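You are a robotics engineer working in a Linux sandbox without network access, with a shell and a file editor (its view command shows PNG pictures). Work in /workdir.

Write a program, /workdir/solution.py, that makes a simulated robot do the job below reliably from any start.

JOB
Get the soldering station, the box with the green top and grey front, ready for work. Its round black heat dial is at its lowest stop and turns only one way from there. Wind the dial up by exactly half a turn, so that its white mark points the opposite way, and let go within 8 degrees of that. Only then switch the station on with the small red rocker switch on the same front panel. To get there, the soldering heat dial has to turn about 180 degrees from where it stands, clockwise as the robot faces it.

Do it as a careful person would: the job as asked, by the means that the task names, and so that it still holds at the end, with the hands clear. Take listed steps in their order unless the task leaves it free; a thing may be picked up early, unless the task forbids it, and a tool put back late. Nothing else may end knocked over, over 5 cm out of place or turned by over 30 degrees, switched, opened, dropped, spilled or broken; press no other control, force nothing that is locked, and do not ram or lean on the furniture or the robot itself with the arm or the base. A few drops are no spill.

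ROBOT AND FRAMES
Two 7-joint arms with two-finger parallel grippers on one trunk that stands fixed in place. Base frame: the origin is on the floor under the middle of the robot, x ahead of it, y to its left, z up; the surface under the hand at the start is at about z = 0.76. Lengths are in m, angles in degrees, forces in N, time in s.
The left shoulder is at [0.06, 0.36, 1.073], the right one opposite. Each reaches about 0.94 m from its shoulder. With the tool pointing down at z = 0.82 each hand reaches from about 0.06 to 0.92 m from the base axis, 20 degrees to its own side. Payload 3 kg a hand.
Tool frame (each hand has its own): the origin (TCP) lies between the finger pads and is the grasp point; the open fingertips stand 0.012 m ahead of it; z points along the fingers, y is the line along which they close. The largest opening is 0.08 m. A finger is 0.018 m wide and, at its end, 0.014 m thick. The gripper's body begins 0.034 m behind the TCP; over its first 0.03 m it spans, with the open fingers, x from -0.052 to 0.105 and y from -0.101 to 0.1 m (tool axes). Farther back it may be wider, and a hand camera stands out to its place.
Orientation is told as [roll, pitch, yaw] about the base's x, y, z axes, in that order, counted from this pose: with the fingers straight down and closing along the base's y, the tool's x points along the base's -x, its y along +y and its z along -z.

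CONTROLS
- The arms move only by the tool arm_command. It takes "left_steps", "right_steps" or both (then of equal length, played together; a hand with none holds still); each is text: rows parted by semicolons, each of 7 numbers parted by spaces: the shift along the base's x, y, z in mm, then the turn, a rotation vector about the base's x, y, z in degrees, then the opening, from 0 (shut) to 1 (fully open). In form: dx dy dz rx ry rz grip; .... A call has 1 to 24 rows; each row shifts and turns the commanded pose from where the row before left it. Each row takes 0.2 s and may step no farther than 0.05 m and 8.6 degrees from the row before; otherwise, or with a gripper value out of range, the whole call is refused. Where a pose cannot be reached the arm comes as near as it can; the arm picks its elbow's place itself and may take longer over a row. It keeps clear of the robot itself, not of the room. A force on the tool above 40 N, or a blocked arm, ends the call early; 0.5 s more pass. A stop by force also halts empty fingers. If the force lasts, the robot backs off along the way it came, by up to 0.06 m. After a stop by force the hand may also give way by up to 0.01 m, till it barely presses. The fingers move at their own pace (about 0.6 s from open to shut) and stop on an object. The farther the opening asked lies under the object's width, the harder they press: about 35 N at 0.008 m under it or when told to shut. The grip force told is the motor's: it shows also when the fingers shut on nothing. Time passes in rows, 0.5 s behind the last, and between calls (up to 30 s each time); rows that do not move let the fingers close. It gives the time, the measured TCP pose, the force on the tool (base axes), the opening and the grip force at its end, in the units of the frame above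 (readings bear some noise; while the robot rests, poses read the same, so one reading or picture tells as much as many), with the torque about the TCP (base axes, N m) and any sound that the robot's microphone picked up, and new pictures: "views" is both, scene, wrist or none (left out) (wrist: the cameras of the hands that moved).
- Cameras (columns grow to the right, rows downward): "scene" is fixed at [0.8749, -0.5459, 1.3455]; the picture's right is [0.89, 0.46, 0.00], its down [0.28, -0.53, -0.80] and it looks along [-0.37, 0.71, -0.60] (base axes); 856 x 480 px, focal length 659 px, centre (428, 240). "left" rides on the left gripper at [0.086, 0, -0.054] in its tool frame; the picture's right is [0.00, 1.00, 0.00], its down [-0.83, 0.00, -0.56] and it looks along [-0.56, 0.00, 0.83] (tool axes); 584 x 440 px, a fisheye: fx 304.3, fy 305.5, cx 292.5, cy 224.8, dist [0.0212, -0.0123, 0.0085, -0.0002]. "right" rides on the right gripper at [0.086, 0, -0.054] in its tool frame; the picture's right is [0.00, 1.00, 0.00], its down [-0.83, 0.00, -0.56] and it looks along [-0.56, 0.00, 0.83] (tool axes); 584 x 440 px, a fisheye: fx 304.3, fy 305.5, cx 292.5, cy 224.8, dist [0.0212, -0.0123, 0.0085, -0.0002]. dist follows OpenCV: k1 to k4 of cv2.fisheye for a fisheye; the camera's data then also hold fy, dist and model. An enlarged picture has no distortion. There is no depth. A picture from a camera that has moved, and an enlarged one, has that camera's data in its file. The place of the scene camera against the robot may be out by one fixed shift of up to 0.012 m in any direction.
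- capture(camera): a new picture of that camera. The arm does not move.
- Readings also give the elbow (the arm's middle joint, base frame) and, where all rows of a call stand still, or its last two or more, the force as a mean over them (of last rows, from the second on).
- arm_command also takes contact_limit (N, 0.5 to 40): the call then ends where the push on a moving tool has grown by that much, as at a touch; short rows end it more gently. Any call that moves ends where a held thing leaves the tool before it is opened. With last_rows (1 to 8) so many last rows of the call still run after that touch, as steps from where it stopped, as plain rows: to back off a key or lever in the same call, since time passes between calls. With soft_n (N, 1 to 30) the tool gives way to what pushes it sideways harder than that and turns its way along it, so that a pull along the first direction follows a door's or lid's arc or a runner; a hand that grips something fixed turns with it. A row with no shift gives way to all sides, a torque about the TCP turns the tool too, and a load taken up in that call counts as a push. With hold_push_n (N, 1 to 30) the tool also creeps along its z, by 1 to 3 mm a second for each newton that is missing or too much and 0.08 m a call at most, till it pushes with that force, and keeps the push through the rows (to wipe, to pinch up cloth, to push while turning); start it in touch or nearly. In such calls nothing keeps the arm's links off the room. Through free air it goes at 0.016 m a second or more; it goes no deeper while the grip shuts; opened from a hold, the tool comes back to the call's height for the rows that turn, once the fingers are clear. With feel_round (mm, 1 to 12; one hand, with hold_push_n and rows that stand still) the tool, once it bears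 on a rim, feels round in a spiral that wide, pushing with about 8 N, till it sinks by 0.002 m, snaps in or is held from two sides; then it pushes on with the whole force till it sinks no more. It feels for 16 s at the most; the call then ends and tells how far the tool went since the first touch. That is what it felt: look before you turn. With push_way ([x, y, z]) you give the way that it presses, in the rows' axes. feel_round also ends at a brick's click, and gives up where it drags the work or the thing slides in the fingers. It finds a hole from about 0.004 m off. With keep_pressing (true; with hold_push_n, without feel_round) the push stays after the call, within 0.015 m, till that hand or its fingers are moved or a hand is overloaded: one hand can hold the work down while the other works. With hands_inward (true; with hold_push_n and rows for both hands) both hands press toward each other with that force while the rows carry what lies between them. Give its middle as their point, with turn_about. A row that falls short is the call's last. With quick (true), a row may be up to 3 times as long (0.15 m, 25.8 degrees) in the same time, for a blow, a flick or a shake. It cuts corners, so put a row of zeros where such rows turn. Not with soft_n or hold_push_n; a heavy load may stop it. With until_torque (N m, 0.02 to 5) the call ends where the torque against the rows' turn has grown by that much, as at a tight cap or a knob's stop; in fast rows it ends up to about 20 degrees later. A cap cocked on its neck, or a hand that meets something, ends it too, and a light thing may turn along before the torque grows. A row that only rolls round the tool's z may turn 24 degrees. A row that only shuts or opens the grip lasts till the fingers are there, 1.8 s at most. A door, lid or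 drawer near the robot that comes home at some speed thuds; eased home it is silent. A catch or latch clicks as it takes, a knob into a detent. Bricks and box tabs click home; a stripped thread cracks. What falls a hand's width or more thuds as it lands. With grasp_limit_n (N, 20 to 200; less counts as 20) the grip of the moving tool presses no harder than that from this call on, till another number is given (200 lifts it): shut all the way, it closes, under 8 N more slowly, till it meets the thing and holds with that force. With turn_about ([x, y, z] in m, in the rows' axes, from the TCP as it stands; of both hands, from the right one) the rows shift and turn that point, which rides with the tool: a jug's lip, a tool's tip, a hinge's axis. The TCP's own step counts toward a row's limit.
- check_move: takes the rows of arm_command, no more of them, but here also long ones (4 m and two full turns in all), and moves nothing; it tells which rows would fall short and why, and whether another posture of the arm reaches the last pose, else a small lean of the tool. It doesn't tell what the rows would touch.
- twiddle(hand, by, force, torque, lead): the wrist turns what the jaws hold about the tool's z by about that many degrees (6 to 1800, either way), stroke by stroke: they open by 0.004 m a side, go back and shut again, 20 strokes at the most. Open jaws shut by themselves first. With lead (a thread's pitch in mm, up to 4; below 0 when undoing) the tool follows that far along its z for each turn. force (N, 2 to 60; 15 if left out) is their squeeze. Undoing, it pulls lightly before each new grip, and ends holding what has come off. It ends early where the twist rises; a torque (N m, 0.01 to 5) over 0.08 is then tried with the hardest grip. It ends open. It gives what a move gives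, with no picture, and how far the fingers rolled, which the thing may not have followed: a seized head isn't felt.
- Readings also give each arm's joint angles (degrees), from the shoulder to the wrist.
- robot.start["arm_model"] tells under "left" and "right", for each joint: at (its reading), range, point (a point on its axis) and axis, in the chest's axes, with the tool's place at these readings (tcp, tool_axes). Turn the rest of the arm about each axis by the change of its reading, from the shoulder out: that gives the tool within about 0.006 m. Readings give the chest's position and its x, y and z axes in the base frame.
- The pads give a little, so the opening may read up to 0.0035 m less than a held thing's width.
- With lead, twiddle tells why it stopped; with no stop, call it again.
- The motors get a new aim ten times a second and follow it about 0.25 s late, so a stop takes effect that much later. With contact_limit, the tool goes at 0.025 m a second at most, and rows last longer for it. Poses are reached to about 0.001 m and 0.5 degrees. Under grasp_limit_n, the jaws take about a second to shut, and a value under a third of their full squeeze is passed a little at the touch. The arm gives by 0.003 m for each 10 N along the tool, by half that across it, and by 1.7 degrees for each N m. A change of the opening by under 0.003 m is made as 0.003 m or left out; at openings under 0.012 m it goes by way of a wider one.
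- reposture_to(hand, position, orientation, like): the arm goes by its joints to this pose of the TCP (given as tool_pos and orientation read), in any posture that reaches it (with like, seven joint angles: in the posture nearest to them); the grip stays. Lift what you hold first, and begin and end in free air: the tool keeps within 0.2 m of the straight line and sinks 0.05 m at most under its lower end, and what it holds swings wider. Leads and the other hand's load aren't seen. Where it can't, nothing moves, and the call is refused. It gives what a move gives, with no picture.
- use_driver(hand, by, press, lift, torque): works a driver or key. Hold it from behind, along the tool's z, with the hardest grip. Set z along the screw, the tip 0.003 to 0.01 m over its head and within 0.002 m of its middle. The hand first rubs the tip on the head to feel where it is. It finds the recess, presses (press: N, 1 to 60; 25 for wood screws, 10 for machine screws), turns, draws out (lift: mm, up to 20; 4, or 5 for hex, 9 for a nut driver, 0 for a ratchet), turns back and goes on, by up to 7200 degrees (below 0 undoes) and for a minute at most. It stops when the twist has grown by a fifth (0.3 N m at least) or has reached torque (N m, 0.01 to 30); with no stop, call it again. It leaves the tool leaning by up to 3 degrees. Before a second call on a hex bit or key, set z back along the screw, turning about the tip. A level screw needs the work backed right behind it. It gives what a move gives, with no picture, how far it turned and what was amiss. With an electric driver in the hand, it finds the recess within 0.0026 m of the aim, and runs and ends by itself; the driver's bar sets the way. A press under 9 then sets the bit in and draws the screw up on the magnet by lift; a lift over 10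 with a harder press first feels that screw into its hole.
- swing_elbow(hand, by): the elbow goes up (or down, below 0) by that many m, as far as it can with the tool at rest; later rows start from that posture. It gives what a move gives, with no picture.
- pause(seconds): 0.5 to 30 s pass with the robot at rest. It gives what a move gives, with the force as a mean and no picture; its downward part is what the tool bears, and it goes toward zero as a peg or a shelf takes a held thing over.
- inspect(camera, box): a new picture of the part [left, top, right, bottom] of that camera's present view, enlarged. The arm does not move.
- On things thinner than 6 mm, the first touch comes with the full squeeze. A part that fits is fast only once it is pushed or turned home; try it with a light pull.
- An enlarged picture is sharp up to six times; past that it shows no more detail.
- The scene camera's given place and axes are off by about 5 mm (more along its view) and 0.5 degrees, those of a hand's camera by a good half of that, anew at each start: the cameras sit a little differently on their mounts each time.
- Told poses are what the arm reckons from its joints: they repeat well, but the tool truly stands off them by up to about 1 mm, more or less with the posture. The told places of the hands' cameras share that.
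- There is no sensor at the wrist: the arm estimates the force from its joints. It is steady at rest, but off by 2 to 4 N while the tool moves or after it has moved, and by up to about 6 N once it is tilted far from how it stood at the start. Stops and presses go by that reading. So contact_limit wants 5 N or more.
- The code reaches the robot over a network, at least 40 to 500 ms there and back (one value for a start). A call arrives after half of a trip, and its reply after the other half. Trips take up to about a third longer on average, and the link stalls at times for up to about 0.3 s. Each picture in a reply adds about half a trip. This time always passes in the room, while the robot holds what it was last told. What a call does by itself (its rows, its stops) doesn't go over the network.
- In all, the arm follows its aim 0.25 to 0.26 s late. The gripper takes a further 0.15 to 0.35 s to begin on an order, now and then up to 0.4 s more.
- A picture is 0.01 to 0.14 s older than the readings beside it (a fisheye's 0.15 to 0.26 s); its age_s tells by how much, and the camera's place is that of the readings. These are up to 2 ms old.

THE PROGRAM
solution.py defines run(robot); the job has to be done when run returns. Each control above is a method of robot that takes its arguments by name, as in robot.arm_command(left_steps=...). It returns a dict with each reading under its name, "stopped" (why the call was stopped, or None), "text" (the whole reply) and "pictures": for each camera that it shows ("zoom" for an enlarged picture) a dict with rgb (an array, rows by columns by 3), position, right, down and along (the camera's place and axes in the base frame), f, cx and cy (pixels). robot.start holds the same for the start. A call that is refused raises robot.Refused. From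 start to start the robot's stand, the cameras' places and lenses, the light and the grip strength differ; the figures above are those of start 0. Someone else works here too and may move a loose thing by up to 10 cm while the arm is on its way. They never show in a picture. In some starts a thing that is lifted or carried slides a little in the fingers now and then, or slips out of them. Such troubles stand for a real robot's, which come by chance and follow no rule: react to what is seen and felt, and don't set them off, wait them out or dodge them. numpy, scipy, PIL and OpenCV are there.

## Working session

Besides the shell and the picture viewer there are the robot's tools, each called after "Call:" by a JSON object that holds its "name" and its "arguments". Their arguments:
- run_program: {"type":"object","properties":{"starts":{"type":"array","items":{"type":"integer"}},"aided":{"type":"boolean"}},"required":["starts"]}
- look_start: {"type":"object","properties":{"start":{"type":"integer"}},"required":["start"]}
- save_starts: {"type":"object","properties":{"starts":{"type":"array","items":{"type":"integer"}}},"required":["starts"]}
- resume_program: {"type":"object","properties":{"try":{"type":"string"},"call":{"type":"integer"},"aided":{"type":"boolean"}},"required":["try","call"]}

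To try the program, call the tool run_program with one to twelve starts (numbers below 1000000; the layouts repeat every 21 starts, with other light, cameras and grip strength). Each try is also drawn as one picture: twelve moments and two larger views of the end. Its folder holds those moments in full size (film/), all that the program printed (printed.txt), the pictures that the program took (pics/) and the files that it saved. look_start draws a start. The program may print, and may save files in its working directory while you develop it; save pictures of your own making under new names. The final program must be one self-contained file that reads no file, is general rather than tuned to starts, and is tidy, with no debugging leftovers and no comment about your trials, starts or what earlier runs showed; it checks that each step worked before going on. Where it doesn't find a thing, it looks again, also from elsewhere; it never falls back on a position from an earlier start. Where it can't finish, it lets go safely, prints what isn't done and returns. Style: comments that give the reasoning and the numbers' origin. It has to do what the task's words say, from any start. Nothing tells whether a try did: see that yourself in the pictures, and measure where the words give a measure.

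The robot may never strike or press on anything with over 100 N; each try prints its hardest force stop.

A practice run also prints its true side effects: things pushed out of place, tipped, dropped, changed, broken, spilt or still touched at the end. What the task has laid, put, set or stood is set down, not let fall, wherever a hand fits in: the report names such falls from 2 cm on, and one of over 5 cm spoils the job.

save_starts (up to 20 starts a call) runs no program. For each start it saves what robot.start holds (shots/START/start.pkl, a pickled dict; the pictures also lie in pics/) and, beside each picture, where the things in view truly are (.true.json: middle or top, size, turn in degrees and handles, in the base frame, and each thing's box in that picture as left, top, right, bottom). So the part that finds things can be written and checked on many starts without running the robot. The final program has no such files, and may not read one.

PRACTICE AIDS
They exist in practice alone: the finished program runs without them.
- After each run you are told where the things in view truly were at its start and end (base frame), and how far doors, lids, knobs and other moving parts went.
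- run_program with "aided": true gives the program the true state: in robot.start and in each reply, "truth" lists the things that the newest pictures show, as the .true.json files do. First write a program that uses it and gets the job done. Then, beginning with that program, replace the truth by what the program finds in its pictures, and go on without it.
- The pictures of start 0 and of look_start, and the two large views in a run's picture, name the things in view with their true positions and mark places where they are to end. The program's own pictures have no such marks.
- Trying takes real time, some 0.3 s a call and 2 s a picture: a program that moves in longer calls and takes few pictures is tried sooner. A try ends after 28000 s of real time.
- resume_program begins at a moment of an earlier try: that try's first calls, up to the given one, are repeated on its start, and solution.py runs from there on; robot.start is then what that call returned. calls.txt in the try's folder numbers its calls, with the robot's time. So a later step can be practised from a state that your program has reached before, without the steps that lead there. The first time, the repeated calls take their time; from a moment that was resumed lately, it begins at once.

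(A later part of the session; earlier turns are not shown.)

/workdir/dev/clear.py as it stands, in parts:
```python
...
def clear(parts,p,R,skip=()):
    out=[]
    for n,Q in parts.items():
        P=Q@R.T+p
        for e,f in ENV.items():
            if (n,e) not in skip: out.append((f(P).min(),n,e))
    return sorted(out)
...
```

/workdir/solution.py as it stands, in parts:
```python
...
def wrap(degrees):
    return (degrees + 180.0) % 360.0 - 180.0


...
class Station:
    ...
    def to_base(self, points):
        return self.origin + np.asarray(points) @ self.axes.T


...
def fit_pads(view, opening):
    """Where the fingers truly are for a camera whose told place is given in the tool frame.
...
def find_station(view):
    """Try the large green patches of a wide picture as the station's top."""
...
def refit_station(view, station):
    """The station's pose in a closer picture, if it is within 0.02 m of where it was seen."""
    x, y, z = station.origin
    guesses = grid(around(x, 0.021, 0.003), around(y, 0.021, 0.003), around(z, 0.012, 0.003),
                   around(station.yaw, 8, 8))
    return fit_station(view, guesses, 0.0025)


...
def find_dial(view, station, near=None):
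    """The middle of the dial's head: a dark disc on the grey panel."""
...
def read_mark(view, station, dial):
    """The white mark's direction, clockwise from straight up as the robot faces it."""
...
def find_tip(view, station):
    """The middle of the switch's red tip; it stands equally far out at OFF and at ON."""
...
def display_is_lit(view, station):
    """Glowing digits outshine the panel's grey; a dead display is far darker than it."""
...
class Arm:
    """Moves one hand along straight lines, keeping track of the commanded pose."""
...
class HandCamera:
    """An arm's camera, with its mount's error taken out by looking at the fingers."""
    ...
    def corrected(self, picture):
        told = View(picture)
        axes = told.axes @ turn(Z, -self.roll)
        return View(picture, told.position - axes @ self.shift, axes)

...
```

```bash
cd /workdir; cat > dev/t1.py <<'EOF'
import sys,time,pickle; sys.path.insert(0,'/workdir')
import numpy as np, solution as S
np.set_printoptions(precision=1,suppress=True,linewidth=200)
shares=[]; _f=S.fit_outline
def f(*a):
    r=_f(*a); shares.append(r[1]); return r
S.fit_outline=f
class Rb: pass
for s in [1,2,8,16,3,37,15,20]:
    P=pickle.load(open(f'runs/009_start{s}/e5.pkl','rb')); rb=Rb(); rb.start=pickle.load(open(f'shots/{s}/start.pkl','rb'))
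    arm=S.Arm(rb,'right'); cam=S.HandCamera(rb,arm); t=time.time(); shares.clear()
    cam.shift,cam.roll,sh=S.fit_pads(cam.mount,arm.opening); O=np.array(P[0]['dial']['pivot'])+[0,-0.028,-0.033]
    print(s,'cal',cam.shift*1000,round(cam.roll,2),round(sh,2),'%.1fs'%(time.time()-t)); first=None; errs=[]
    for x in P:
        v=cam.corrected(x['pic']); shares.clear(); t=time.time()
        if x['tag']=='lookout': st=S.find_station(v)
        elif x['tag'] in('far','hover','on'): st=S.refit_station(v,st)
        elif x['tag']=='knob':
            d=S.find_dial(v,st,dial); m=S.read_mark(v,st,dial); errs.append((S.wrap(m+135-x['dial']['now']),np.linalg.norm(d-dial)*1000,shares[0]*10,shares[1]*10)); continue
        else: continue
        out='  %-7s %s %.1f'%(x['tag'],(st.origin-O)*1000,st.yaw)
        if x['tag'] in('hover','on'):
            dial=S.find_dial(v,st); tip=S.find_tip(v,st); m=S.read_mark(v,st,dial); a=np.radians(x['switch']['now'])
            out+=' dial %s tip %s mark %.1f lit %s'%((st.to_base(dial)-x['dial']['pivot']+[.014,0,0])*1000,(st.to_base(tip)-x['switch']['pivot']-.019*np.array([-np.cos(a),0,np.sin(a)]))*1000,S.wrap(m+135-x['dial']['now']),S.display_is_lit(v,st))
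        if s in (1,2,16) or x['tag']=='on': print(out,np.round(shares,2).tolist(),'%.1fs'%(time.time()-t))
    e=np.array(errs); print('  knob',e[:,0],e[:,1].max().round(1),e[:,2:].min(0))
EOF
python3 dev/t1.py
```

```text
1 cal [-4.4  0.9  5.8] 0.11 0.92 0.3s
  lookout [-7.1 -3.1  2.1] 0.2 [0.89] 0.2s
  far     [-5.3 -0.4  0.7] -0.2 [0.91] 0.2s
  hover   [-4.  -0.2 -0.4] -0.3 dial [-3.8 -0.9  1.2] tip [-4.1  0.9  3.9] mark -3.4 lit False [0.92, 0.69, 0.81, 0.92] 0.3s
  hover   [-3.8 -0.4 -0.4] -0.3 dial [-3.7 -1.1  1. ] tip [-4.   0.7  3.8] mark -0.4 lit False [0.95, 0.72, 0.88, 1.0] 0.3s
  on      [-3.9  0.1 -0.3] -0.4 dial [-3.7 -0.5  1.1] tip [-4.1  1.2  1.6] mark -0.0 lit True [0.88, 0.66, 0.91, 1.0] 0.3s
  knob [-6.1  6.6  3.6  0.1 -5.6 -5.8 -6.  -5.7 -5.7 -6.2] 0.9 [5.9 8.3]
2 cal [0.6 0.3 9.2] -0.2 0.9 0.4s
  lookout [-6.4 -1.9  3.7] -0.1 [1.0] 0.2s
  far     [-3.6 -0.6  2.2] -0.1 [0.88] 0.2s
  hover   [-2.4 -0.4  1.1] -0.3 dial [-2.3 -1.   2.9] tip [-2.6  0.7  5.2] mark 1.5 lit False [0.89, 0.62, 0.88, 1.0] 0.3s
  hover   [-2.3 -0.3  0.9] -0.2 dial [-2.2 -0.9  2.5] tip [-2.4  0.8  4.9] mark -0.3 lit False [0.92, 0.72, 0.94, 1.0] 0.3s
  on      [-2.2 -0.2  1. ] -0.4 dial [-2.  -0.8  2.8] tip [-2.4  1.   2.9] mark -0.6 lit True [0.77, 0.66, 0.94, 1.0] 0.3s
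  knob [-0.2  5.6 -4.   1.   0.8  0.1 -0.   0. ] 1.3 [5.6 8.3]
8 cal [ 0.8 -0.7  0.8] 0.05 0.78 0.2s
  on      [-3.2 -0.6  0.5] -0.1 dial [-3.1 -1.2  2.4] tip [-3.2  0.5  2.5] mark -0.4 lit True [0.89, 0.59, 0.91, 1.0] 0.3s
  knob [ 5.3 -2.3  1.1  0.5  0.7  0.1 -0.1  0.  -5.1  5.3] 0.9 [5.  7.9]
16 cal [-2.4 -1.6  0.4] -0.14 0.97 0.2s
  lookout [-8.3 -0.6  5.3] 0.4 [0.95] 0.2s
  far     [-3.5 -0.2  1.6] -0.0 [0.88] 0.2s
  hover   [-2.7  0.1 -0.1] -0.2 dial [-2.6 -0.7  1.6] tip [-2.8  1.1  4.2] mark 2.2 lit False [0.88, 0.69, 0.81, 0.92] 0.3sTraceback (most recent call last):
  File "/workdir/dev/t1.py", line 19, in <module>
    d=S.find_dial(v,st,dial); m=S.read_mark(v,st,dial); errs.append((S.wrap(m+135-x['dial']['now']),np.linalg.norm(d-dial)*1000,shares[0]*10,shares[1]*10)); continue
  File "/workdir/solution.py", line 301, in find_dial
    raise Setback("the dial is not to be seen")
solution.Setback: the dial is not to be seen
```

```bash
cd /workdir; ls; ls dev runs | head -80; wc solution.py
```

```text
dev
pics
runs
shots
solution.py
start0
dev:
ba.pkl
ba.py
ba2.pkl
ba2.py
ba3.py
clear.py
clear2.py
clear3.py
e1.py
e2.py
e3.py
e4.py
e5.py
lib.py
t1.py

runs:
003_start0
004_start0
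005_start0
007_start0
008_start0
009_start1
009_start15
009_start16
009_start2
009_start20
009_start3
009_start37
009_start8
  679  3898 31918 solution.py
```

```bash
cd /workdir; cp solution.py dev/solution_v1.py; sed -n 1,420p solution.py
```

```text
"""Wind the soldering station's heat dial up by half a turn, then switch the station on.

Both controls sit about 0.03 m above the bench, and the hand is 0.2 m wide: a hand that
gripped the dial could hardly turn without meeting the bench or what stands beside the
station. So the right hand keeps one attitude, squarely before the panel, and rolls the
dial's rim with one fingertip, stroke by stroke, while its camera reads the white mark.
Then it pinches the switch's red tip and lifts it from OFF to ON.

Lengths are in m and angles in degrees. The station's frame has its origin on the bench
under the middle of the front panel, x into the panel, y to the left and z up.
"""
import cv2
import numpy as np
from scipy.ndimage import gaussian_filter1d, map_coordinates
from scipy.optimize import least_squares
from scipy.spatial.transform import Rotation

BENCH_Z = 0.76  # from the robot's description; only seeds the search

# The station's own sizes, measured in hand camera pictures. Rectangles: half width, bottom, top.
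STATION_DEPTH, STATION_HEIGHT = 0.13, 0.09
PANEL = (0.057, 0.0095, 0.0805)
DISPLAY = (0.0292, 0.0590, 0.0765)
# The dial's head is a flat ellipsoid on a stem; the mark is a radial bar on its face.
DIAL_RADIUS, DIAL_HALF_THICKNESS, DIAL_STANDOFF = 0.012, 0.005, 0.014
MARK_WIDTH, MARK_SPAN = 0.0017, (0.0048, 0.0098)
# The switch is a lever, pivoted in the panel, that swings from below level (OFF) to above (ON).
LEVER_LENGTH, LEVER_SWING, TIP_RADIUS = 0.019, 24.0, 0.0035

# A finger's dark pad in the tool frame, measured likewise: its x and z ranges, and how far
# out from the gripping face it meets the light metal on its camera side and on its rear.
PAD_X, PAD_Z, PAD_SEAMS = (-0.008, 0.0088), (-0.005, 0.010), (0.0092, 0.0079)
MAX_OPENING, FINGER_THICKNESS, FINGERTIP_Z = 0.08, 0.014, 0.012  # from the robot's description

# Leaning the fingers 30 degrees forward keeps the hand's body about 0.015 m off the station's
# top edge, and its camera as far off the bench, level with the dial.
ROLL_LEAN = 30.0
STROKE = 0.0088  # leaves 0.0026 m of the fingertip's thickness spare at each end
PRESS, MAX_PRESS = 0.0025, 0.0045  # at the arm's give of 0.003 m per 10 N: 8 N and 15 N
STROKE_LOSS = 4.0  # degrees of each stroke that go into the arm's sideways give
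LOOK_HEIGHT = 0.012  # from this high the fingertip hides nothing of the dial
HALF_TURN, AIM, TOLERANCE = 180.0, 3.0, 8.0  # the aim leaves most of the job's tolerance spare

# At the switch the hand is lower still, so its camera has to be on the upper side. A lean of
# 25 degrees then leaves about 0.01 m to the station; the greater ones reach a little farther.
PINCH_LEANS = (25.0, 28.0, 31.0)
PINCH_GRIP = 0.3  # 0.024 m: room round the 0.007 m tip, with the fingers clear of the dial
PINCH_POINT = np.array([0.002, 0.0, 0.005])  # on the pads, toward the corner nearest the panel

# Places (TCP, yaw) high over the near part of the bench from which to look for the station.
LOOKOUTS = (((0.60, -0.06, 1.00), 0), ((0.50, -0.06, 1.06), 0),
            ((0.55, -0.20, 1.08), 15), ((0.55, 0.05, 1.08), -15))
LEFT_HAND_PARK = (0.50, 0.36, 1.05)  # before its own shoulder, out of the right hand's way


class Setback(Exception):
    """A step did not work; the message says what was seen or felt."""


# ---------------------------------------------------------------- geometry

X, Y, Z = np.eye(3)
FINGERS_DOWN = np.diag([-1.0, 1.0, -1.0])  # tool axes at orientation [0, 0, 0]


def turn(axis, degrees):
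    """Rotation matrix about a unit axis; an array of angles gives an array of matrices."""
    return Rotation.from_rotvec(np.multiply.outer(degrees, axis), degrees=True).as_matrix()


def tool_axes(yaw, lean):
    """Tool axes with the fingers leaning forward from straight down, facing along yaw."""
    return turn(Z, yaw) @ turn(Y, -lean) @ FINGERS_DOWN


def wrap(degrees):
    return (degrees + 180.0) % 360.0 - 180.0


def grid(*ranges):
    """All combinations of the given values, one to a row."""
    return np.stack(np.meshgrid(*ranges), axis=-1).reshape(-1, len(ranges))


def around(middle, span, step):
    return middle + np.arange(-span, span + step / 2, step)


class Station:
    """The station's frame, from its pose (x, y, z, yaw) in the base frame."""

    def __init__(self, pose):
        self.origin, self.yaw = np.array(pose[:3]), pose[3]
        self.axes = turn(Z, self.yaw)

    def to_base(self, points):
        return self.origin + np.asarray(points) @ self.axes.T


class View:
    """A camera's place, axes (columns: right, down, along) and lens, with its picture."""

    def __init__(self, picture, position=None, axes=None):
        self.picture = picture
        self.rgb = np.asarray(picture["rgb"], dtype=float)
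        if position is None:
            position = picture["position"]
            axes = np.column_stack([picture[name] for name in ("right", "down", "along")])
        self.position, self.axes = np.asarray(position), axes
        self.focal = np.array([picture["f"], picture.get("fy", picture["f"])])
        self.centre = np.array([picture["cx"], picture["cy"]])
        self.fisheye = picture.get("model") == "fisheye"

    def project(self, points):
        local = (points - self.position) @ self.axes
        if self.fisheye:
            radius = np.hypot(local[..., 0], local[..., 1]) + 1e-12
            angle = np.arctan2(radius, local[..., 2])
            scale = angle * np.polyval([*self.picture["dist"][::-1], 1.0], angle ** 2) / radius
        else:
            scale = 1.0 / np.maximum(local[..., 2], 1e-6)
        return self.centre + self.focal * local[..., :2] * scale[..., None]

    def sample(self, image, points):
        pixels = self.project(points)
        return map_coordinates(image, [pixels[..., 1], pixels[..., 0]], order=1, mode="nearest")


# ---------------------------------------------------------------- outlines
# An outline is an array (samples, 3, 3). Each sample holds a point on an edge, a point PROBE
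# toward the edge's bright side and a point PROBE along the edge, so that all move as one.

PROBE = 0.001


def edge(start, end, bright_side, samples=8):
    start, end = np.array(start, dtype=float), np.array(end, dtype=float)
    points = np.linspace(start, end, samples + 2)[1:-1]  # the corners are blurred: leave them out
    along = (end - start) / np.linalg.norm(end - start)
    return np.stack([points, points + PROBE * bright_side, points + PROBE * along], axis=1)


def rectangle(size, bright_inside):
    half, bottom, top = size
    sign = 1 if bright_inside else -1
    return np.concatenate([edge((0, half, bottom), (0, half, top), -sign * Y),
                           edge((0, -half, bottom), (0, -half, top), sign * Y),
                           edge((0, -half, bottom), (0, half, bottom), sign * Z),
                           edge((0, -half, top), (0, half, top), -sign * Z)])


def circle(radius, bright_inside, samples=32):
    spokes = turn(X, np.arange(samples) * 360.0 / samples) @ Z
    bright_side = -spokes if bright_inside else spokes
    points = radius * spokes
    return np.stack([points, points + PROBE * bright_side,
                     points + PROBE * np.cross(X, spokes)], axis=1)


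def pad_outline(opening):
    """Both pads' seams with the metal, which show on any background, and their free edges."""
    (far, near), (rear, tip) = PAD_X, PAD_Z
    edges = []
    for side in (1, -1):
        face, seam, rear_seam = side * (opening / 2 + np.array([0.002, *PAD_SEAMS]))
        edges += [edge((near, seam, rear), (near, seam, tip), side * Y, 10),
                  edge((near, rear_seam, rear), (far, rear_seam, rear), side * Y, 10),
                  edge((near, face, tip), (near, seam, tip), Z, 5),
                  edge((far, face, rear), (far, rear_seam, rear), -X, 5)]
    return np.concatenate(edges)


def placed(outline, rotations, shifts):
    """One copy of the outline for each rotation and shift."""
    return np.einsum("nij,skj->nski", rotations, outline) + shifts[:, None, None]


def contrast(view, image, outlines, reach):
    """Log ratio of the bright side to the dark side, which holds in any light."""
    points = outlines[..., 0, :]
    step = (outlines[..., 1, :] - points) * reach / PROBE
    floor = 6.0  # about the grain of a dim picture
    return np.log((view.sample(image, points + step) + floor)
                  / (view.sample(image, points - step) + floor))


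def find_edges(view, image, outline, reach):
    """The pixels of the steepest rise within reach of each sample, and the edges' normals."""
    points, across = outline[:, 0], (outline[:, 1] - outline[:, 0]) / PROBE
    steps, pitch = np.linspace(-reach, reach, 41, retstep=True)
    profiles = view.sample(image, points[:, None] + steps[:, None] * across[:, None])
    slopes = gaussian_filter1d(profiles, 1.5, axis=1, order=1)
    peak = np.clip(slopes.argmax(axis=1), 1, len(steps) - 2)
    before, at, after = (slopes[np.arange(len(peak)), peak + k] for k in (-1, 0, 1))
    vertex = (after - before) / np.maximum(2 * (2 * at - before - after), 1e-9)
    offsets = steps[peak] + pitch * np.clip(vertex, -1, 1)
    tangents = view.project(outline[:, 2]) - view.project(points)
    normals = tangents[:, ::-1] * [1, -1] / np.linalg.norm(tangents, axis=1)[:, None]
    return view.project(points + offsets[:, None] * across), normals


def fit_outline(view, image, place, guesses, reach):
    """Lay an outline on the image's edges.

    place turns rows of parameters into outlines; reach is about the guesses' spacing. Returns
    the fitted parameters and the share of the outline that then lies on a real edge.
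    """
    # Capping each sample's vote keeps a few strong edges from outvoting a whole outline.
    votes = np.concatenate([np.clip(contrast(view, image, place(part), reach), -0.5, 0.5).mean(1)
                            for part in np.array_split(guesses, 1 + len(guesses) // 2000)])
    params = guesses[votes.argmax()]
    for span in (1.5 * reach, reach, reach):
        pixels, normals = find_edges(view, image, place(params[None])[0], span)

        def misses(trial):
            return np.sum((view.project(place(trial[None])[0, :, 0]) - pixels) * normals, axis=1)

        fit = least_squares(misses, params, loss="cauchy", x_scale="jac", max_nfev=30)
        params = fit.x
    outline = place(params[None])[0]
    pixel_size = np.linalg.norm(outline[0, 0] - view.position) / view.focal[0]
    close = np.abs(fit.fun) < max(1.0, 0.0005 / pixel_size)  # within a pixel or 0.5 mm
    return params, np.mean(close & (contrast(view, image, outline, reach) > 0.15))


# ---------------------------------------------------------------- seeing things

def fit_pads(view, opening):
    """Where the fingers truly are for a camera whose told place is given in the tool frame.

    Returns the shift and the roll, both in the camera's axes, and the fit's share.
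    """
    outline = (pad_outline(opening) - view.position) @ view.axes

    def place(rows):
        return placed(outline, turn(Z, rows[:, 3]), rows[:, :3]) @ view.axes.T + view.position

    # The mount is out by some 0.003 m, more along the view: search over three times that.
    guesses = grid(around(0, 0.01, 0.001), around(0, 0.01, 0.001), around(0, 0.016, 0.002), [0.0])
    params, share = fit_outline(view, view.rgb.mean(axis=2), place, guesses, 0.001)
    return params[:3], params[3], share


def fit_station(view, guesses, reach):
    """The station's pose from the outlines of its grey panel and dark display, or None."""
    outline = np.concatenate([rectangle(PANEL, True), rectangle(DISPLAY, False)])
    # The weakest colour is high on the grey, and low on the green, the display and the bench.
    pose, share = fit_outline(view, view.rgb.min(axis=2),
                              lambda rows: placed(outline, turn(Z, rows[:, 3]), rows[:, :3]),
                              guesses, reach)
    return Station(pose) if share > 0.6 else None


def find_station(view):
    """Try the large green patches of a wide picture as the station's top."""
    hsv = cv2.cvtColor(view.rgb.astype(np.uint8), cv2.COLOR_RGB2HSV)
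    green = cv2.inRange(hsv, (60, 55, 25), (92, 255, 255))  # sea green, with room for colour casts
    green = cv2.morphologyEx(green, cv2.MORPH_OPEN, np.ones((5, 5), np.uint8))
    _, _, stats, centroids = cv2.connectedComponentsWithStats(green)
    tops = grid(np.arange(0.4, 1.3, 0.004), np.arange(-0.6, 0.6, 0.004), [BENCH_Z + STATION_HEIGHT])
    top_pixels = view.project(tops)
    for patch in 1 + np.argsort(-stats[1:, cv2.CC_STAT_AREA])[:4]:
        x, y, _ = tops[np.linalg.norm(top_pixels - centroids[patch], axis=1).argmin()]
        guesses = grid(around(x, 0.048, 0.004), around(y, 0.048, 0.004), [BENCH_Z], around(0, 40, 8))
        guesses[:, :3] -= turn(Z, guesses[:, 3]) @ X * STATION_DEPTH / 2
        station = fit_station(view, guesses, 0.004)
        if station:
            return station
    return None


def refit_station(view, station):
    """The station's pose in a closer picture, if it is within 0.02 m of where it was seen."""
    x, y, z = station.origin
    guesses = grid(around(x, 0.021, 0.003), around(y, 0.021, 0.003), around(z, 0.012, 0.003),
                   around(station.yaw, 8, 8))
    return fit_station(view, guesses, 0.0025)


def fit_disc(view, image, station, outline, standoff, guesses, reach):
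    """The middle, in the station's frame, of a round thing before the panel, and its share."""
    def place(rows):
        return station.to_base(outline + np.insert(rows, 0, -standoff, axis=1)[:, None, None])

    params, share = fit_outline(view, image, place, guesses, reach)
    return np.array([-standoff, *params]), share


def panel_places(step):
    """Places (y, z) on the panel, below the display, where a control may be."""
    return grid(around(0, PANEL[0], step), np.arange(PANEL[1], DISPLAY[1], step))


def find_dial(view, station, near=None):
    """The middle of the dial's head: a dark disc on the grey panel."""
    guesses = (panel_places(0.0015) if near is None else
               grid(around(near[1], 0.006, 0.001), around(near[2], 0.006, 0.001)))
    middle, share = fit_disc(view, view.rgb.mean(axis=2), station, circle(DIAL_RADIUS, False),
                             DIAL_STANDOFF, guesses, 0.0015)
    if share < 0.45:  # the stem, the scale's figures and the glint spoil part of the rim
        raise Setback("the dial is not to be seen")
    return middle


def read_mark(view, station, dial):
    """The white mark's direction, clockwise from straight up as the robot faces it."""
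    inner, outer = MARK_SPAN
    bar = np.concatenate([edge((0, side * MARK_WIDTH / 2, inner), (0, side * MARK_WIDTH / 2, outer),
                               -side * Y, 12) for side in (1, -1)])
    face = dial - DIAL_HALF_THICKNESS * X

    def place(rows):
        # The bar may shift sideways, so that an error in the dial's middle doesn't turn it.
        rotations = turn(X, rows[:, 0])
        return station.to_base(placed(bar, rotations, face + rotations @ Y * rows[:, 1:]))

    guesses = grid(np.arange(0.0, 360.0, 3.0), around(0, 0.0015, 0.0005))
    (angle, _), share = fit_outline(view, view.rgb.mean(axis=2), place, guesses, 0.0006)
    if share < 0.7:
        raise Setback("the dial's white mark is not to be seen")
    return angle


def find_tip(view, station):
    """The middle of the switch's red tip; it stands equally far out at OFF and at ON."""
    redness = np.maximum(view.rgb[..., 0] - view.rgb[..., 1:].max(axis=2), 0)
    standoff = LEVER_LENGTH * np.cos(np.radians(LEVER_SWING))
    middle, share = fit_disc(view, redness, station, circle(TIP_RADIUS, True), standoff,
                             panel_places(0.001), 0.0015)
    if share < 0.45:
        raise Setback("the switch's red tip is not to be seen")
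    return middle


def display_is_lit(view, station):
    """Glowing digits outshine the panel's grey; a dead display is far darker than it."""
    half, bottom, top = DISPLAY
    across = around(0, 0.9 * half, 0.0005)
    red = view.rgb[..., 0]
    digits = view.sample(red, station.to_base(grid([0], across, np.arange(bottom, top, 0.0005))))
    grey = view.sample(red, station.to_base(grid([0], across, [bottom - 0.002])))
    return np.mean(digits > np.median(grey)) > 0.1


# ---------------------------------------------------------------- the robot

class Arm:
    """Moves one hand along straight lines, keeping track of the commanded pose."""

    def __init__(self, robot, hand):
        self.robot, self.hand, self.reply, self.grip = robot, hand, robot.start, 1.0
        self.position, self.axes = self.measured()

    def measured(self):
        angles = self.reply[self.hand + "_orientation"]
        axes = Rotation.from_euler("xyz", angles, degrees=True).as_matrix() @ FINGERS_DOWN
        return np.array(self.reply[self.hand + "_tool_pos"]), axes

    @property
    def opening(self):
        return self.reply[self.hand + "_gripper_width"]

    def follow(self, path, axes=None, **options):
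        """Go through (position, longest step) pairs, turning to axes on the way to the first.

        A repeated position gives a row that stands still. Returns why it stopped, or None.
        """
        poses, rows = [(self.position, self.axes)], []
        axes = self.axes if axes is None else axes
        for target, step in path:
            start, start_axes = poses[-1]
            spin = Rotation.from_matrix(axes @ start_axes.T).as_rotvec(degrees=True)
            # A row may turn by 8.6 degrees at most.
            count = 1 + int(max(np.linalg.norm(target - start) / step, np.linalg.norm(spin) / 8))
            shift = (target - start) / count
            for k in range(1, count + 1):
                poses.append((start + k * shift, turn(spin, k / count) @ start_axes))
                rows.append(" ".join("%.4f" % v for v in (*shift * 1000, *spin / count, self.grip)))
        for first in range(0, len(rows), 24):
            steps = {self.hand + "_steps": "; ".join(rows[first:first + 24])}
            self.reply = self.robot.arm_command(**steps, **options)
            self.position, self.axes = poses[min(first + 24, len(rows))]
            position, measured_axes = self.measured()
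            # Poses are met to 0.001 m, and a pressed finger gives by up to 0.005 m more.
            if self.reply["stopped"] or np.linalg.norm(position - self.position) > 0.006:
                self.position, self.axes = position, measured_axes
                return self.reply["stopped"] or "the pose is out of reach"
        return None

    def go(self, target, axes=None, step=0.03, **options):
        """Move in free air; the still row at the end lets the arm settle for a picture."""
        target = np.array(target, dtype=float)
        stopped = self.follow([(target, step), (target, step)], axes, **options)
        if stopped:
            raise Setback("the %s hand did not get through: %s" % (self.hand, stopped))

    def set_grip(self, grip, **options):
        self.grip = grip
        self.follow([(self.position, 1.0)], **options)


class HandCamera:
    """An arm's camera, with its mount's error taken out by looking at the fingers."""

    def __init__(self, robot, arm):
        self.robot, self.arm = robot, arm
        told = View(robot.start["pictures"][arm.hand])
        position, axes = arm.measured()
        self.mount = View(told.picture, (told.position - position) @ axes, axes.T @ told.axes)
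        self.shift, self.roll, self.calibrated = np.zeros(3), 0.0, False

    def corrected(self, picture):
        told = View(picture)
        axes = told.axes @ turn(Z, -self.roll)
        return View(picture, told.position - axes @ self.shift, axes)

    def enlarge(self, tool_points):
        """An enlarged picture of the part of the view that holds these points."""
        pixels = self.mount.project(tool_points)
        size = np.array(self.mount.rgb.shape[1::-1])
```

```bash
cd /workdir; sed -n 421,900p solution.py; cat dev/t1.py
```

```text
        low = np.clip(pixels.min(axis=0), 0, size - 60)
        high = np.clip(pixels.max(axis=0), low + 60, size)
        box = [int(v) for v in (*low, *high)]
        return self.robot.inspect(camera=self.arm.hand, box=box)["pictures"]["zoom"]

    def calibrate(self):
        pads = pad_outline(self.arm.opening)[:, 0]
        margin = grid([0.0], [-0.014, 0.014], [-0.014, 0.014])  # covers the mount's error
        picture = self.enlarge((pads[:, None] + margin).reshape(-1, 3))
        shift, roll, share = fit_pads(View(picture, self.mount.position, self.mount.axes),
                                      self.arm.opening)
        if share > 0.6:
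            self.shift, self.roll, self.calibrated = shift, roll, True

    def wide(self):
        return self.corrected(self.robot.capture(camera=self.arm.hand)["pictures"][self.arm.hand])

    def close(self, station, middle, half):
        """An enlarged view of a square about a point of the station."""
        corners = station.to_base(middle + grid([0.0], [-half, half], [-half, half]))
        position, axes = self.arm.measured()
        return self.corrected(self.enlarge((corners - position) @ axes))


# ---------------------------------------------------------------- the job

class Job:
    def __init__(self, robot):
        self.robot = robot
        self.arm = Arm(robot, "right")
        self.camera = HandCamera(robot, self.arm)
        self.station = self.dial = None
        self.first_mark = None  # the mark's direction at the lowest stop
        self.way_out = []  # poses that lead back into free air, the next one last
        self.to_do = ["wind the dial up by half a turn", "switch the station on",
                      "check both at the end"]

    # -- getting there and back

    def advance(self, target, axes=None, **options):
        """Move on toward the panel, remembering the way back."""
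        self.way_out.append((self.arm.position, self.arm.axes))
        self.arm.go(target, axes, **options)

    def withdraw(self):
        """Let go, and go back the way the hand came; open fully only once it is clear."""
        if self.arm.grip < PINCH_GRIP:
            self.arm.set_grip(PINCH_GRIP)
        while self.way_out:
            self.arm.go(*self.way_out[-1], step=0.015)
            self.way_out.pop()
        if self.arm.grip < 1.0:
            self.arm.set_grip(1.0)

    def face_panel(self, distance, height):
        """Stand before the panel, with the left finger about in line with the dial."""
        self.arm.go(self.station.to_base([-distance, -0.019, height]),
                    tool_axes(self.station.yaw, ROLL_LEAN))

    def look_at_panel(self):
        """A close picture of the panel; brings the station's pose up to date."""
        view = self.camera.close(self.station, np.array([0.0, 0.0, STATION_HEIGHT / 2]), 0.08)
        self.station = refit_station(view, self.station)
        if self.station is None:
            raise Setback("the station's panel is not where it was seen")
        return view

    def search(self):
        for position, yaw in LOOKOUTS:
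            self.arm.go(position, tool_axes(yaw, 25.0))
            if not self.camera.calibrated:
                self.camera.calibrate()
            self.station = find_station(self.camera.wide())
            if self.station:
                return
        raise Setback("the station is not to be seen from any lookout")

    def survey(self):
        """Look at the panel from close by, with the whole hand still above the station's top."""
        if self.station is None or not self.camera.calibrated:
            self.search()
            self.face_panel(0.12, 0.16)
            if not self.camera.calibrated:
                self.camera.calibrate()
            if not self.camera.calibrated:
                raise Setback("the hand's camera does not make out the fingers")
            self.look_at_panel()
        self.face_panel(0.06, 0.115)
        view = self.look_at_panel()
        self.dial = find_dial(view, self.station)
        return view

    # -- the dial

    def over_dial(self, offset, height):
        """The TCP that puts the left fingertip's middle so far left of and above the rim."""
        axes = tool_axes(0.0, ROLL_LEAN)
        radii = np.array([DIAL_HALF_THICKNESS, DIAL_RADIUS, DIAL_RADIUS])
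        # The flat fingertip touches the ellipsoid where their normals agree.
        rim = self.dial - radii ** 2 * axes[:, 2] / np.linalg.norm(radii * axes[:, 2])
        fingertip = [0.0, (MAX_OPENING + FINGER_THICKNESS) / 2 - offset, FINGERTIP_Z + height]
        return self.station.to_base(rim - axes @ fingertip)

    def turned(self, view):
        """How far the dial is up from its stop; its whole travel lies within -45 to 315."""
        mark = read_mark(view, self.station, self.dial)
        if self.first_mark is None:
            self.first_mark = mark
        return 135.0 + wrap(mark - self.first_mark - 135.0)

    def look_at_dial(self):
        view = self.camera.close(self.station, self.dial, 0.026)
        dial = find_dial(view, self.station, near=self.dial)
        if np.linalg.norm(dial - self.dial) > 0.003:
            raise Setback("the dial is not where it was seen")
        return self.turned(view)

    def feel_for_rim(self):
        """Lower the fingertip onto the rim; returns its height against where it was seen."""
        along, deepest = self.arm.axes[:, 2], -0.005
        # The force reading is off by up to 4 N in motion, so a touch needs 6 N; a stop high
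        # above the rim is that error, and the finger goes on.
        for _ in range(3):
            if not self.arm.follow([(self.over_dial(0.0, deepest), 0.002)], contact_limit=6):
                break
            height = (self.over_dial(0.0, 0.0) - self.arm.position) @ along
            # After a stop the commanded pose lies on the line, as far along as the tool got.
            self.arm.position = self.over_dial(0.0, height)
            self.arm.axes = tool_axes(self.station.yaw, ROLL_LEAN)
            if height < 0.003:
                return height
        raise Setback("the fingertip did not feel the dial where it was seen")

    def stroke(self, length, rim, press):
        """Roll the rim's top to the right (clockwise), or back if the length is negative."""
        def at(offset, height, step):
            return self.over_dial(offset, rim + height), step

        begin, end = length / 2, -length / 2
        # The repeated points let the arm, which runs 0.25 s late, finish one leg before the next.
        path = [at(begin, 0.003, 0.005), at(begin, 0.003, 0.005),
                at(begin, -press, 0.002), at(begin, -press, 0.002),
                at(end, -press, 0.002), at(end, -press, 0.002),
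                at(end, 0.003, 0.002), at(0.0, LOOK_HEIGHT, 0.005), at(0.0, LOOK_HEIGHT, 0.005)]
        stopped = self.arm.follow(path, contact_limit=22)
        if stopped:
            raise Setback("a stroke on the dial ended early: " + stopped)

    def wind_dial(self):
        self.survey()
        axes = tool_axes(self.station.yaw, ROLL_LEAN)
        self.advance(self.over_dial(0.0, LOOK_HEIGHT), axes, step=0.005, contact_limit=10)
        angle = self.look_at_dial()
        self.way_out.append((self.arm.position, axes))
        rim, press = self.feel_for_rim(), PRESS
        per_degree = np.radians(DIAL_RADIUS)
        losses = {1.0: STROKE_LOSS, -1.0: STROKE_LOSS}
        for _ in range(16):  # five full strokes make half a turn; the rest are for trimming
            to_go = HALF_TURN - angle
            if abs(to_go) <= AIM:
                break
            way = np.sign(to_go)
            # Equal shares keep the last stroke from being a short one.
            share = abs(to_go) / np.ceil(abs(to_go) / (STROKE / per_degree - STROKE_LOSS))
            self.stroke(way * (share + losses[way]) * per_degree, rim, press)
            before, angle = angle, self.look_at_dial()
            lack = share - way * (angle - before)
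            if lack < 10.0:  # the strokes scatter by 2 to 3 degrees; more than this is a slip
                losses[way] = np.clip(losses[way] + lack / 2, 0.0, 2 * STROKE_LOSS)
            elif press < MAX_PRESS:
                press += 0.001
            else:
                raise Setback("the dial does not follow the finger")
        self.withdraw()
        angle = self.turned(self.survey())
        # The mark reads to about a degree from here; twice that is kept in hand.
        if abs(angle - HALF_TURN) > TOLERANCE - 2.0:
            raise Setback("the dial stands at %.0f degrees" % angle)

    # -- the switch

    def switch_on(self, lean):
        view = self.survey()
        if display_is_lit(view, self.station):
            return
        tip = find_tip(view, self.station)
        upright = tool_axes(self.station.yaw, lean)
        axes = upright @ turn(Z, 180.0)

        def holding(angle):
            """The TCP that holds the tip with the lever so far above level."""
            lever = LEVER_LENGTH * (turn(Y, angle) - turn(Y, -LEVER_SWING)) @ -X
            return self.station.to_base(tip + lever) - axes @ PINCH_POINT

        # Turn the camera to the top well above the bench, the way that the wrist has room for.
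        aloft = holding(-LEVER_SWING) - 0.17 * axes[:, 2]
        self.advance(aloft, upright)
        self.arm.grip = PINCH_GRIP
        self.advance(aloft, upright @ turn(Z, -90.0))
        self.advance(aloft, axes)
        self.advance(holding(-LEVER_SWING) - 0.08 * axes[:, 2])
        self.advance(holding(-LEVER_SWING), step=0.005, contact_limit=10)
        self.arm.set_grip(0.0, grasp_limit_n=20)  # the lightest grip there is
        if not TIP_RADIUS < self.arm.opening < 3 * TIP_RADIUS:
            raise Setback("the fingers did not close on the switch's tip")
        # The lever snaps over against about 5 N. Whether it got there shows on the display.
        self.arm.follow([(holding(angle), 0.002) for angle in around(0.0, LEVER_SWING, 8.0)],
                        contact_limit=15)
        self.withdraw()
        if not display_is_lit(self.survey(), self.station):
            raise Setback("the display stayed dark")

    # -- the whole

    def check_result(self):
        view = self.survey()
        angle = self.turned(view)
        if abs(angle - HALF_TURN) > TOLERANCE or not display_is_lit(view, self.station):
            raise Setback("the dial stands at %.0f degrees, or the display is dark" % angle)
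        print("The dial is wound up by %.1f degrees and the station is on." % angle)

    def persist(self, tries):
        """Make the tries in turn till one works, looking for the station anew after a setback."""
        for number, attempt in enumerate(tries, 1):
            try:
                attempt()
                self.to_do.pop(0)
                return
            except Setback as setback:
                if number == len(tries):
                    raise
                print("Trying again: %s." % setback)
                self.step_back()
                self.station = None

    def step_back(self):
        """Withdraw, and rise clear of everything on the bench."""
        self.withdraw()
        if self.arm.position[2] < BENCH_Z + 0.18:
            self.arm.go(self.arm.position - 0.12 * self.arm.axes[:, 2])

    def do(self):
        Arm(self.robot, "left").go(LEFT_HAND_PARK)
        self.persist([self.wind_dial] * 4)
        self.persist([lambda lean=lean: self.switch_on(lean)
                      for lean in PINCH_LEANS[:1] + PINCH_LEANS])
        self.persist([self.check_result] * 2)


def run(robot):
    job = Job(robot)
    try:
        job.do()
    except (Setback, robot.Refused) as trouble:
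        print("Stopped: %s. Not done: %s." % (trouble, "; ".join(job.to_do)))
    try:
        job.step_back()
    except (Setback, robot.Refused) as trouble:
        print("The hand could not go all the way back: %s." % trouble)
import sys,time,pickle; sys.path.insert(0,'/workdir')
import numpy as np, solution as S
np.set_printoptions(precision=1,suppress=True,linewidth=200)
shares=[]; _f=S.fit_outline
def f(*a):
    r=_f(*a); shares.append(r[1]); return r
S.fit_outline=f
class Rb: pass
for s in [1,2,8,16,3,37,15,20]:
    P=pickle.load(open(f'runs/009_start{s}/e5.pkl','rb')); rb=Rb(); rb.start=pickle.load(open(f'shots/{s}/start.pkl','rb'))
    arm=S.Arm(rb,'right'); cam=S.HandCamera(rb,arm); t=time.time(); shares.clear()
    cam.shift,cam.roll,sh=S.fit_pads(cam.mount,arm.opening); O=np.array(P[0]['dial']['pivot'])+[0,-0.028,-0.033]
    print(s,'cal',cam.shift*1000,round(cam.roll,2),round(sh,2),'%.1fs'%(time.time()-t)); first=None; errs=[]
    for x in P:
        v=cam.corrected(x['pic']); shares.clear(); t=time.time()
        if x['tag']=='lookout': st=S.find_station(v)
        elif x['tag'] in('far','hover','on'): st=S.refit_station(v,st)
        elif x['tag']=='knob':
            d=S.find_dial(v,st,dial); m=S.read_mark(v,st,dial); errs.append((S.wrap(m+135-x['dial']['now']),np.linalg.norm(d-dial)*1000,shares[0]*10,shares[1]*10)); continue
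        else: continue
        out='  %-7s %s %.1f'%(x['tag'],(st.origin-O)*1000,st.yaw)
        if x['tag'] in('hover','on'):
            dial=S.find_dial(v,st); tip=S.find_tip(v,st); m=S.read_mark(v,st,dial); a=np.radians(x['switch']['now'])
            out+=' dial %s tip %s mark %.1f lit %s'%((st.to_base(dial)-x['dial']['pivot']+[.014,0,0])*1000,(st.to_base(tip)-x['switch']['pivot']-.019*np.array([-np.cos(a),0,np.sin(a)]))*1000,S.wrap(m+135-x['dial']['now']),S.display_is_lit(v,st))
        if s in (1,2,16) or x['tag']=='on': print(out,np.round(shares,2).tolist(),'%.1fs'%(time.time()-t))
    e=np.array(errs); print('  knob',e[:,0],e[:,1].max().round(1),e[:,2:].min(0))
```

```bash
cd /workdir; python3 dev/t1.py; cat dev/e5.py
```

```text
1 cal [-4.4  0.9  5.8] 0.11 0.92 0.3s
  lookout [-7.1 -3.1  2.1] 0.2 [0.89] 0.2s
  far     [-5.3 -0.4  0.7] -0.2 [0.91] 0.3s
  hover   [-4.  -0.2 -0.4] -0.3 dial [-3.8 -0.9  1.2] tip [-4.1  0.9  3.9] mark -3.4 lit False [0.92, 0.69, 0.81, 0.92] 0.5s
  hover   [-3.8 -0.4 -0.4] -0.3 dial [-3.7 -1.1  1. ] tip [-4.   0.7  3.8] mark -0.4 lit False [0.95, 0.72, 0.88, 1.0] 0.3s
  on      [-3.9  0.1 -0.3] -0.4 dial [-3.7 -0.5  1.1] tip [-4.1  1.2  1.6] mark -0.0 lit True [0.88, 0.66, 0.91, 1.0] 0.3s
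  knob [-6.1  6.6  3.6  0.1 -5.6 -5.8 -6.  -5.7 -5.7 -6.2] 0.9 [5.9 8.3]
2 cal [0.6 0.3 9.2] -0.2 0.9 0.3s
  lookout [-6.4 -1.9  3.7] -0.1 [1.0] 0.2s
  far     [-3.6 -0.6  2.2] -0.1 [0.88] 0.2s
  hover   [-2.4 -0.4  1.1] -0.3 dial [-2.3 -1.   2.9] tip [-2.6  0.7  5.2] mark 1.5 lit False [0.89, 0.62, 0.88, 1.0] 0.3s
  hover   [-2.3 -0.3  0.9] -0.2 dial [-2.2 -0.9  2.5] tip [-2.4  0.8  4.9] mark -0.3 lit False [0.92, 0.72, 0.94, 1.0] 0.3s
  on      [-2.2 -0.2  1. ] -0.4 dial [-2.  -0.8  2.8] tip [-2.4  1.   2.9] mark -0.6 lit True [0.77, 0.66, 0.94, 1.0] 0.3s
  knob [-0.2  5.6 -4.   1.   0.8  0.1 -0.   0. ] 1.3 [5.6 8.3]
8 cal [ 0.8 -0.7  0.8] 0.05 0.78 0.3s
  on      [-3.2 -0.6  0.5] -0.1 dial [-3.1 -1.2  2.4] tip [-3.2  0.5  2.5] mark -0.4 lit True [0.89, 0.59, 0.91, 1.0] 0.3s
  knob [ 5.3 -2.3  1.1  0.5  0.7  0.1 -0.1  0.  -5.1  5.3] 0.9 [5.  7.9]
16 cal [-2.4 -1.6  0.4] -0.14 0.97 0.3s
  lookout [-8.3 -0.6  5.3] 0.4 [0.95] 0.2s
  far     [-3.5 -0.2  1.6] -0.0 [0.88] 0.2s
  hover   [-2.7  0.1 -0.1] -0.2 dial [-2.6 -0.7  1.6] tip [-2.8  1.1  4.2] mark 2.2 lit False [0.88, 0.69, 0.81, 0.92] 0.4s
def run(robot):
    a = Arm(robot,'right'); l=Arm(robot,'left'); pics=[]; T={}
    def upd(r):
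        for t in r.get('truth') or []:
            if t['name'] in T and np.linalg.norm(np.subtract(t['centre'],T[t['name']]['centre']))>0.004 and t['name'] not in ('soldering station switch','charging circuit board','silicone ear tip'): print('MOVED',t['name'],T[t['name']]['centre'],t['centre'])
            T[t['name']]=t
    def go(*k,**kw):
        r=a.go(*k,**kw); e=np.linalg.norm(a.p-r['right_tool_pos'])
        if e>0.0045: print('SHORT',np.round(a.p,3),r['right_tool_pos'],r['text'].split('\n')[-1]); a.sync()
        return r
    def settle(): a.go(a.p)
    def snap(tag,P=None,half=None,box=None):
        if P is not None:
            cam=dict(robot.start['pictures']['right']); R=ori(a.last['right_orientation'])
            cam.update(position=a.last['right_tool_pos']+R@[.086,0,-.054],right=R@[0,1,0],down=R@[-.8277,0,-.5611],along=R@[-.5611,0,.8277])
            c=project(cam,P); h=half/np.linalg.norm(cam['position']-P)*304
            box=[int(max(0,c[0]-h)),int(max(0,c[1]-h)),int(min(584,c[0]+h)),int(min(440,c[1]+h))]
        r=robot.capture(camera='right') if box is None else robot.inspect(camera='right',box=box)
        upd(r)
        pics.append(dict(tag=tag,pic=r['pictures']['right' if box is None else 'zoom'],pos=a.last['right_tool_pos'],ori=a.last['right_orientation'],w=a.last['right_gripper_width'],dial=T['soldering heat dial'],switch=T['soldering station switch']))
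    upd(robot.start)
    l.go([0.50,0.36,1.05])
    go([0.60,-0.06,1.0],ori([0,-25,0]),grip=0); settle(); snap('lookout'); snap('fingers',box=[232,280,352,400])
    PV=np.array(T['soldering heat dial']['pivot']); D=PV-[0.014,0,0]; M=PV+[0,-0.028,0.012]
    R=ori([0,-30,0]); z=R[:,2]
    go(PV+[-0.12,-0.047,0.125],R); settle(); snap('far',M,0.11); snap('fingers',box=[232,280,352,400])
    go(PV+[-0.06,-0.047,0.08],grip=1); settle(); snap('hover',M,0.085)
    ax=np.array([.005,.012,.012]); C=D+ax**2*-z/np.linalg.norm(ax*z)
    Tp=lambda y,h: C-R@[0,y,0.012+h]
    go(Tp(0.0465,0.012),step=0.02); settle(); snap('knob',D,0.028)
    a.go(Tp(0.0465,-0.006),step=0.002,contact_limit=6); h=-(a.p-Tp(0.0465,0))@z; a.p=Tp(0.0465,h); out='h %.1f'%(h*1000)
    go(Tp(0.0465,h+0.012))
    for i in range(9):
        e=180-T['soldering heat dial']['now']
        if abs(e)<2: break
        s=np.clip(np.radians(e)*0.0118,-0.008,0.008)
        go(Tp(0.0465-s/2,h+0.003)); go(Tp(0.0465-s/2,h-0.0025),step=0.002); go(Tp(0.0465+s/2,h-0.0025),step=0.002); go(Tp(0.0465+s/2,h+0.003),step=0.002)
        go(Tp(0.0465,h+0.012)); settle(); snap('knob',D,0.028); out+=' | %.1f>%.1f'%(s*1000,T['soldering heat dial']['now'])
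    print(out)
    go(PV+[-0.06,-0.047,0.08]); settle(); snap('hover',M,0.085)
    S=np.array(T['soldering station switch']['pivot'])
    def ball(t): t=np.radians(t); return S+0.019*np.array([-np.cos(t),0,np.sin(t)])
    go(S+[-0.09,0,0.16],ori([2,-25,0]),grip=0.3)
    R=a.R; off=R@[-0.002,0,0.005]; z=R[:,2]
    go(a.p,R@rv([0,0,-90]),turn=20); go(a.p,R@rv([0,0,-180]),turn=20)
    go(ball(-24)-off-0.06*z); go(ball(-24)-off,step=0.005,contact_limit=8); q=a.last['right_joint angles']
    go(a.p,grip=0,grasp_limit_n=20); w=a.last['right_gripper_width']
    for t in (-12,0,12,22): go(ball(t)-off,step=0.002)
    print('w',w,q)
    go(a.p,grip=0.3); go(a.p-0.07*z,step=0.015); go(S+[-0.09,0,0.16])
    go(a.p,R@rv([0,0,-90]),turn=20); go(a.p,R,turn=20,grip=1)
    go(PV+[-0.06,-0.047,0.08],ori([0,-30,0])); settle(); snap('on',M,0.085)
    go(PV+[-0.15,-0.047,0.16])
    pickle.dump(pics,open('e5.pkl','wb'))Traceback (most recent call last):
  File "/workdir/dev/t1.py", line 19, in <module>
    d=S.find_dial(v,st,dial); m=S.read_mark(v,st,dial); errs.append((S.wrap(m+135-x['dial']['now']),np.linalg.norm(d-dial)*1000,shares[0]*10,shares[1]*10)); continue
  File "/workdir/solution.py", line 301, in find_dial
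    raise Setback("the dial is not to be seen")
solution.Setback: the dial is not to be seen
```

```bash
cd /workdir; cat > dev/v1.py <<'E'
import sys,pickle; sys.path.insert(0,'/workdir')
import numpy as np, cv2, solution as S
ims=[]
for s in [1,16,8]:
    P=pickle.load(open(f'runs/009_start{s}/e5.pkl','rb'))
    K=[x for x in P if x['tag']=='knob']; H=[x for x in P if x['tag']=='hover']
    print([x['pic']['rgb'].shape for x in (K[0],H[0])],[round(x['dial']['now'],1) for x in K])
    row=[cv2.resize(np.asarray(x['pic']['rgb']),(400,400)) for x in (H[0],K[0],K[2],K[-1])]
    ims.append(np.hstack(row))
cv2.imwrite('dev/v1.png',np.vstack(ims)[...,::-1])
E
python3 dev/v1.py
```

```text
[(584, 584, 3), (584, 584, 3)] [0.0, 34.2, 71.6, 109.0, 143.4, 176.9, 177.0, 176.4, 177.0, 176.7]
[(584, 584, 3), (584, 584, 3)] [0.0, 36.6, 75.7, 108.9, 144.2, 177.3, 175.9, 175.2, 177.0, 172.4]
[(584, 584, 3), (584, 584, 3)] [0.0, 34.0, 71.5, 105.2, 140.0, 176.9, 176.7, 173.3, 173.9, 178.2]
```

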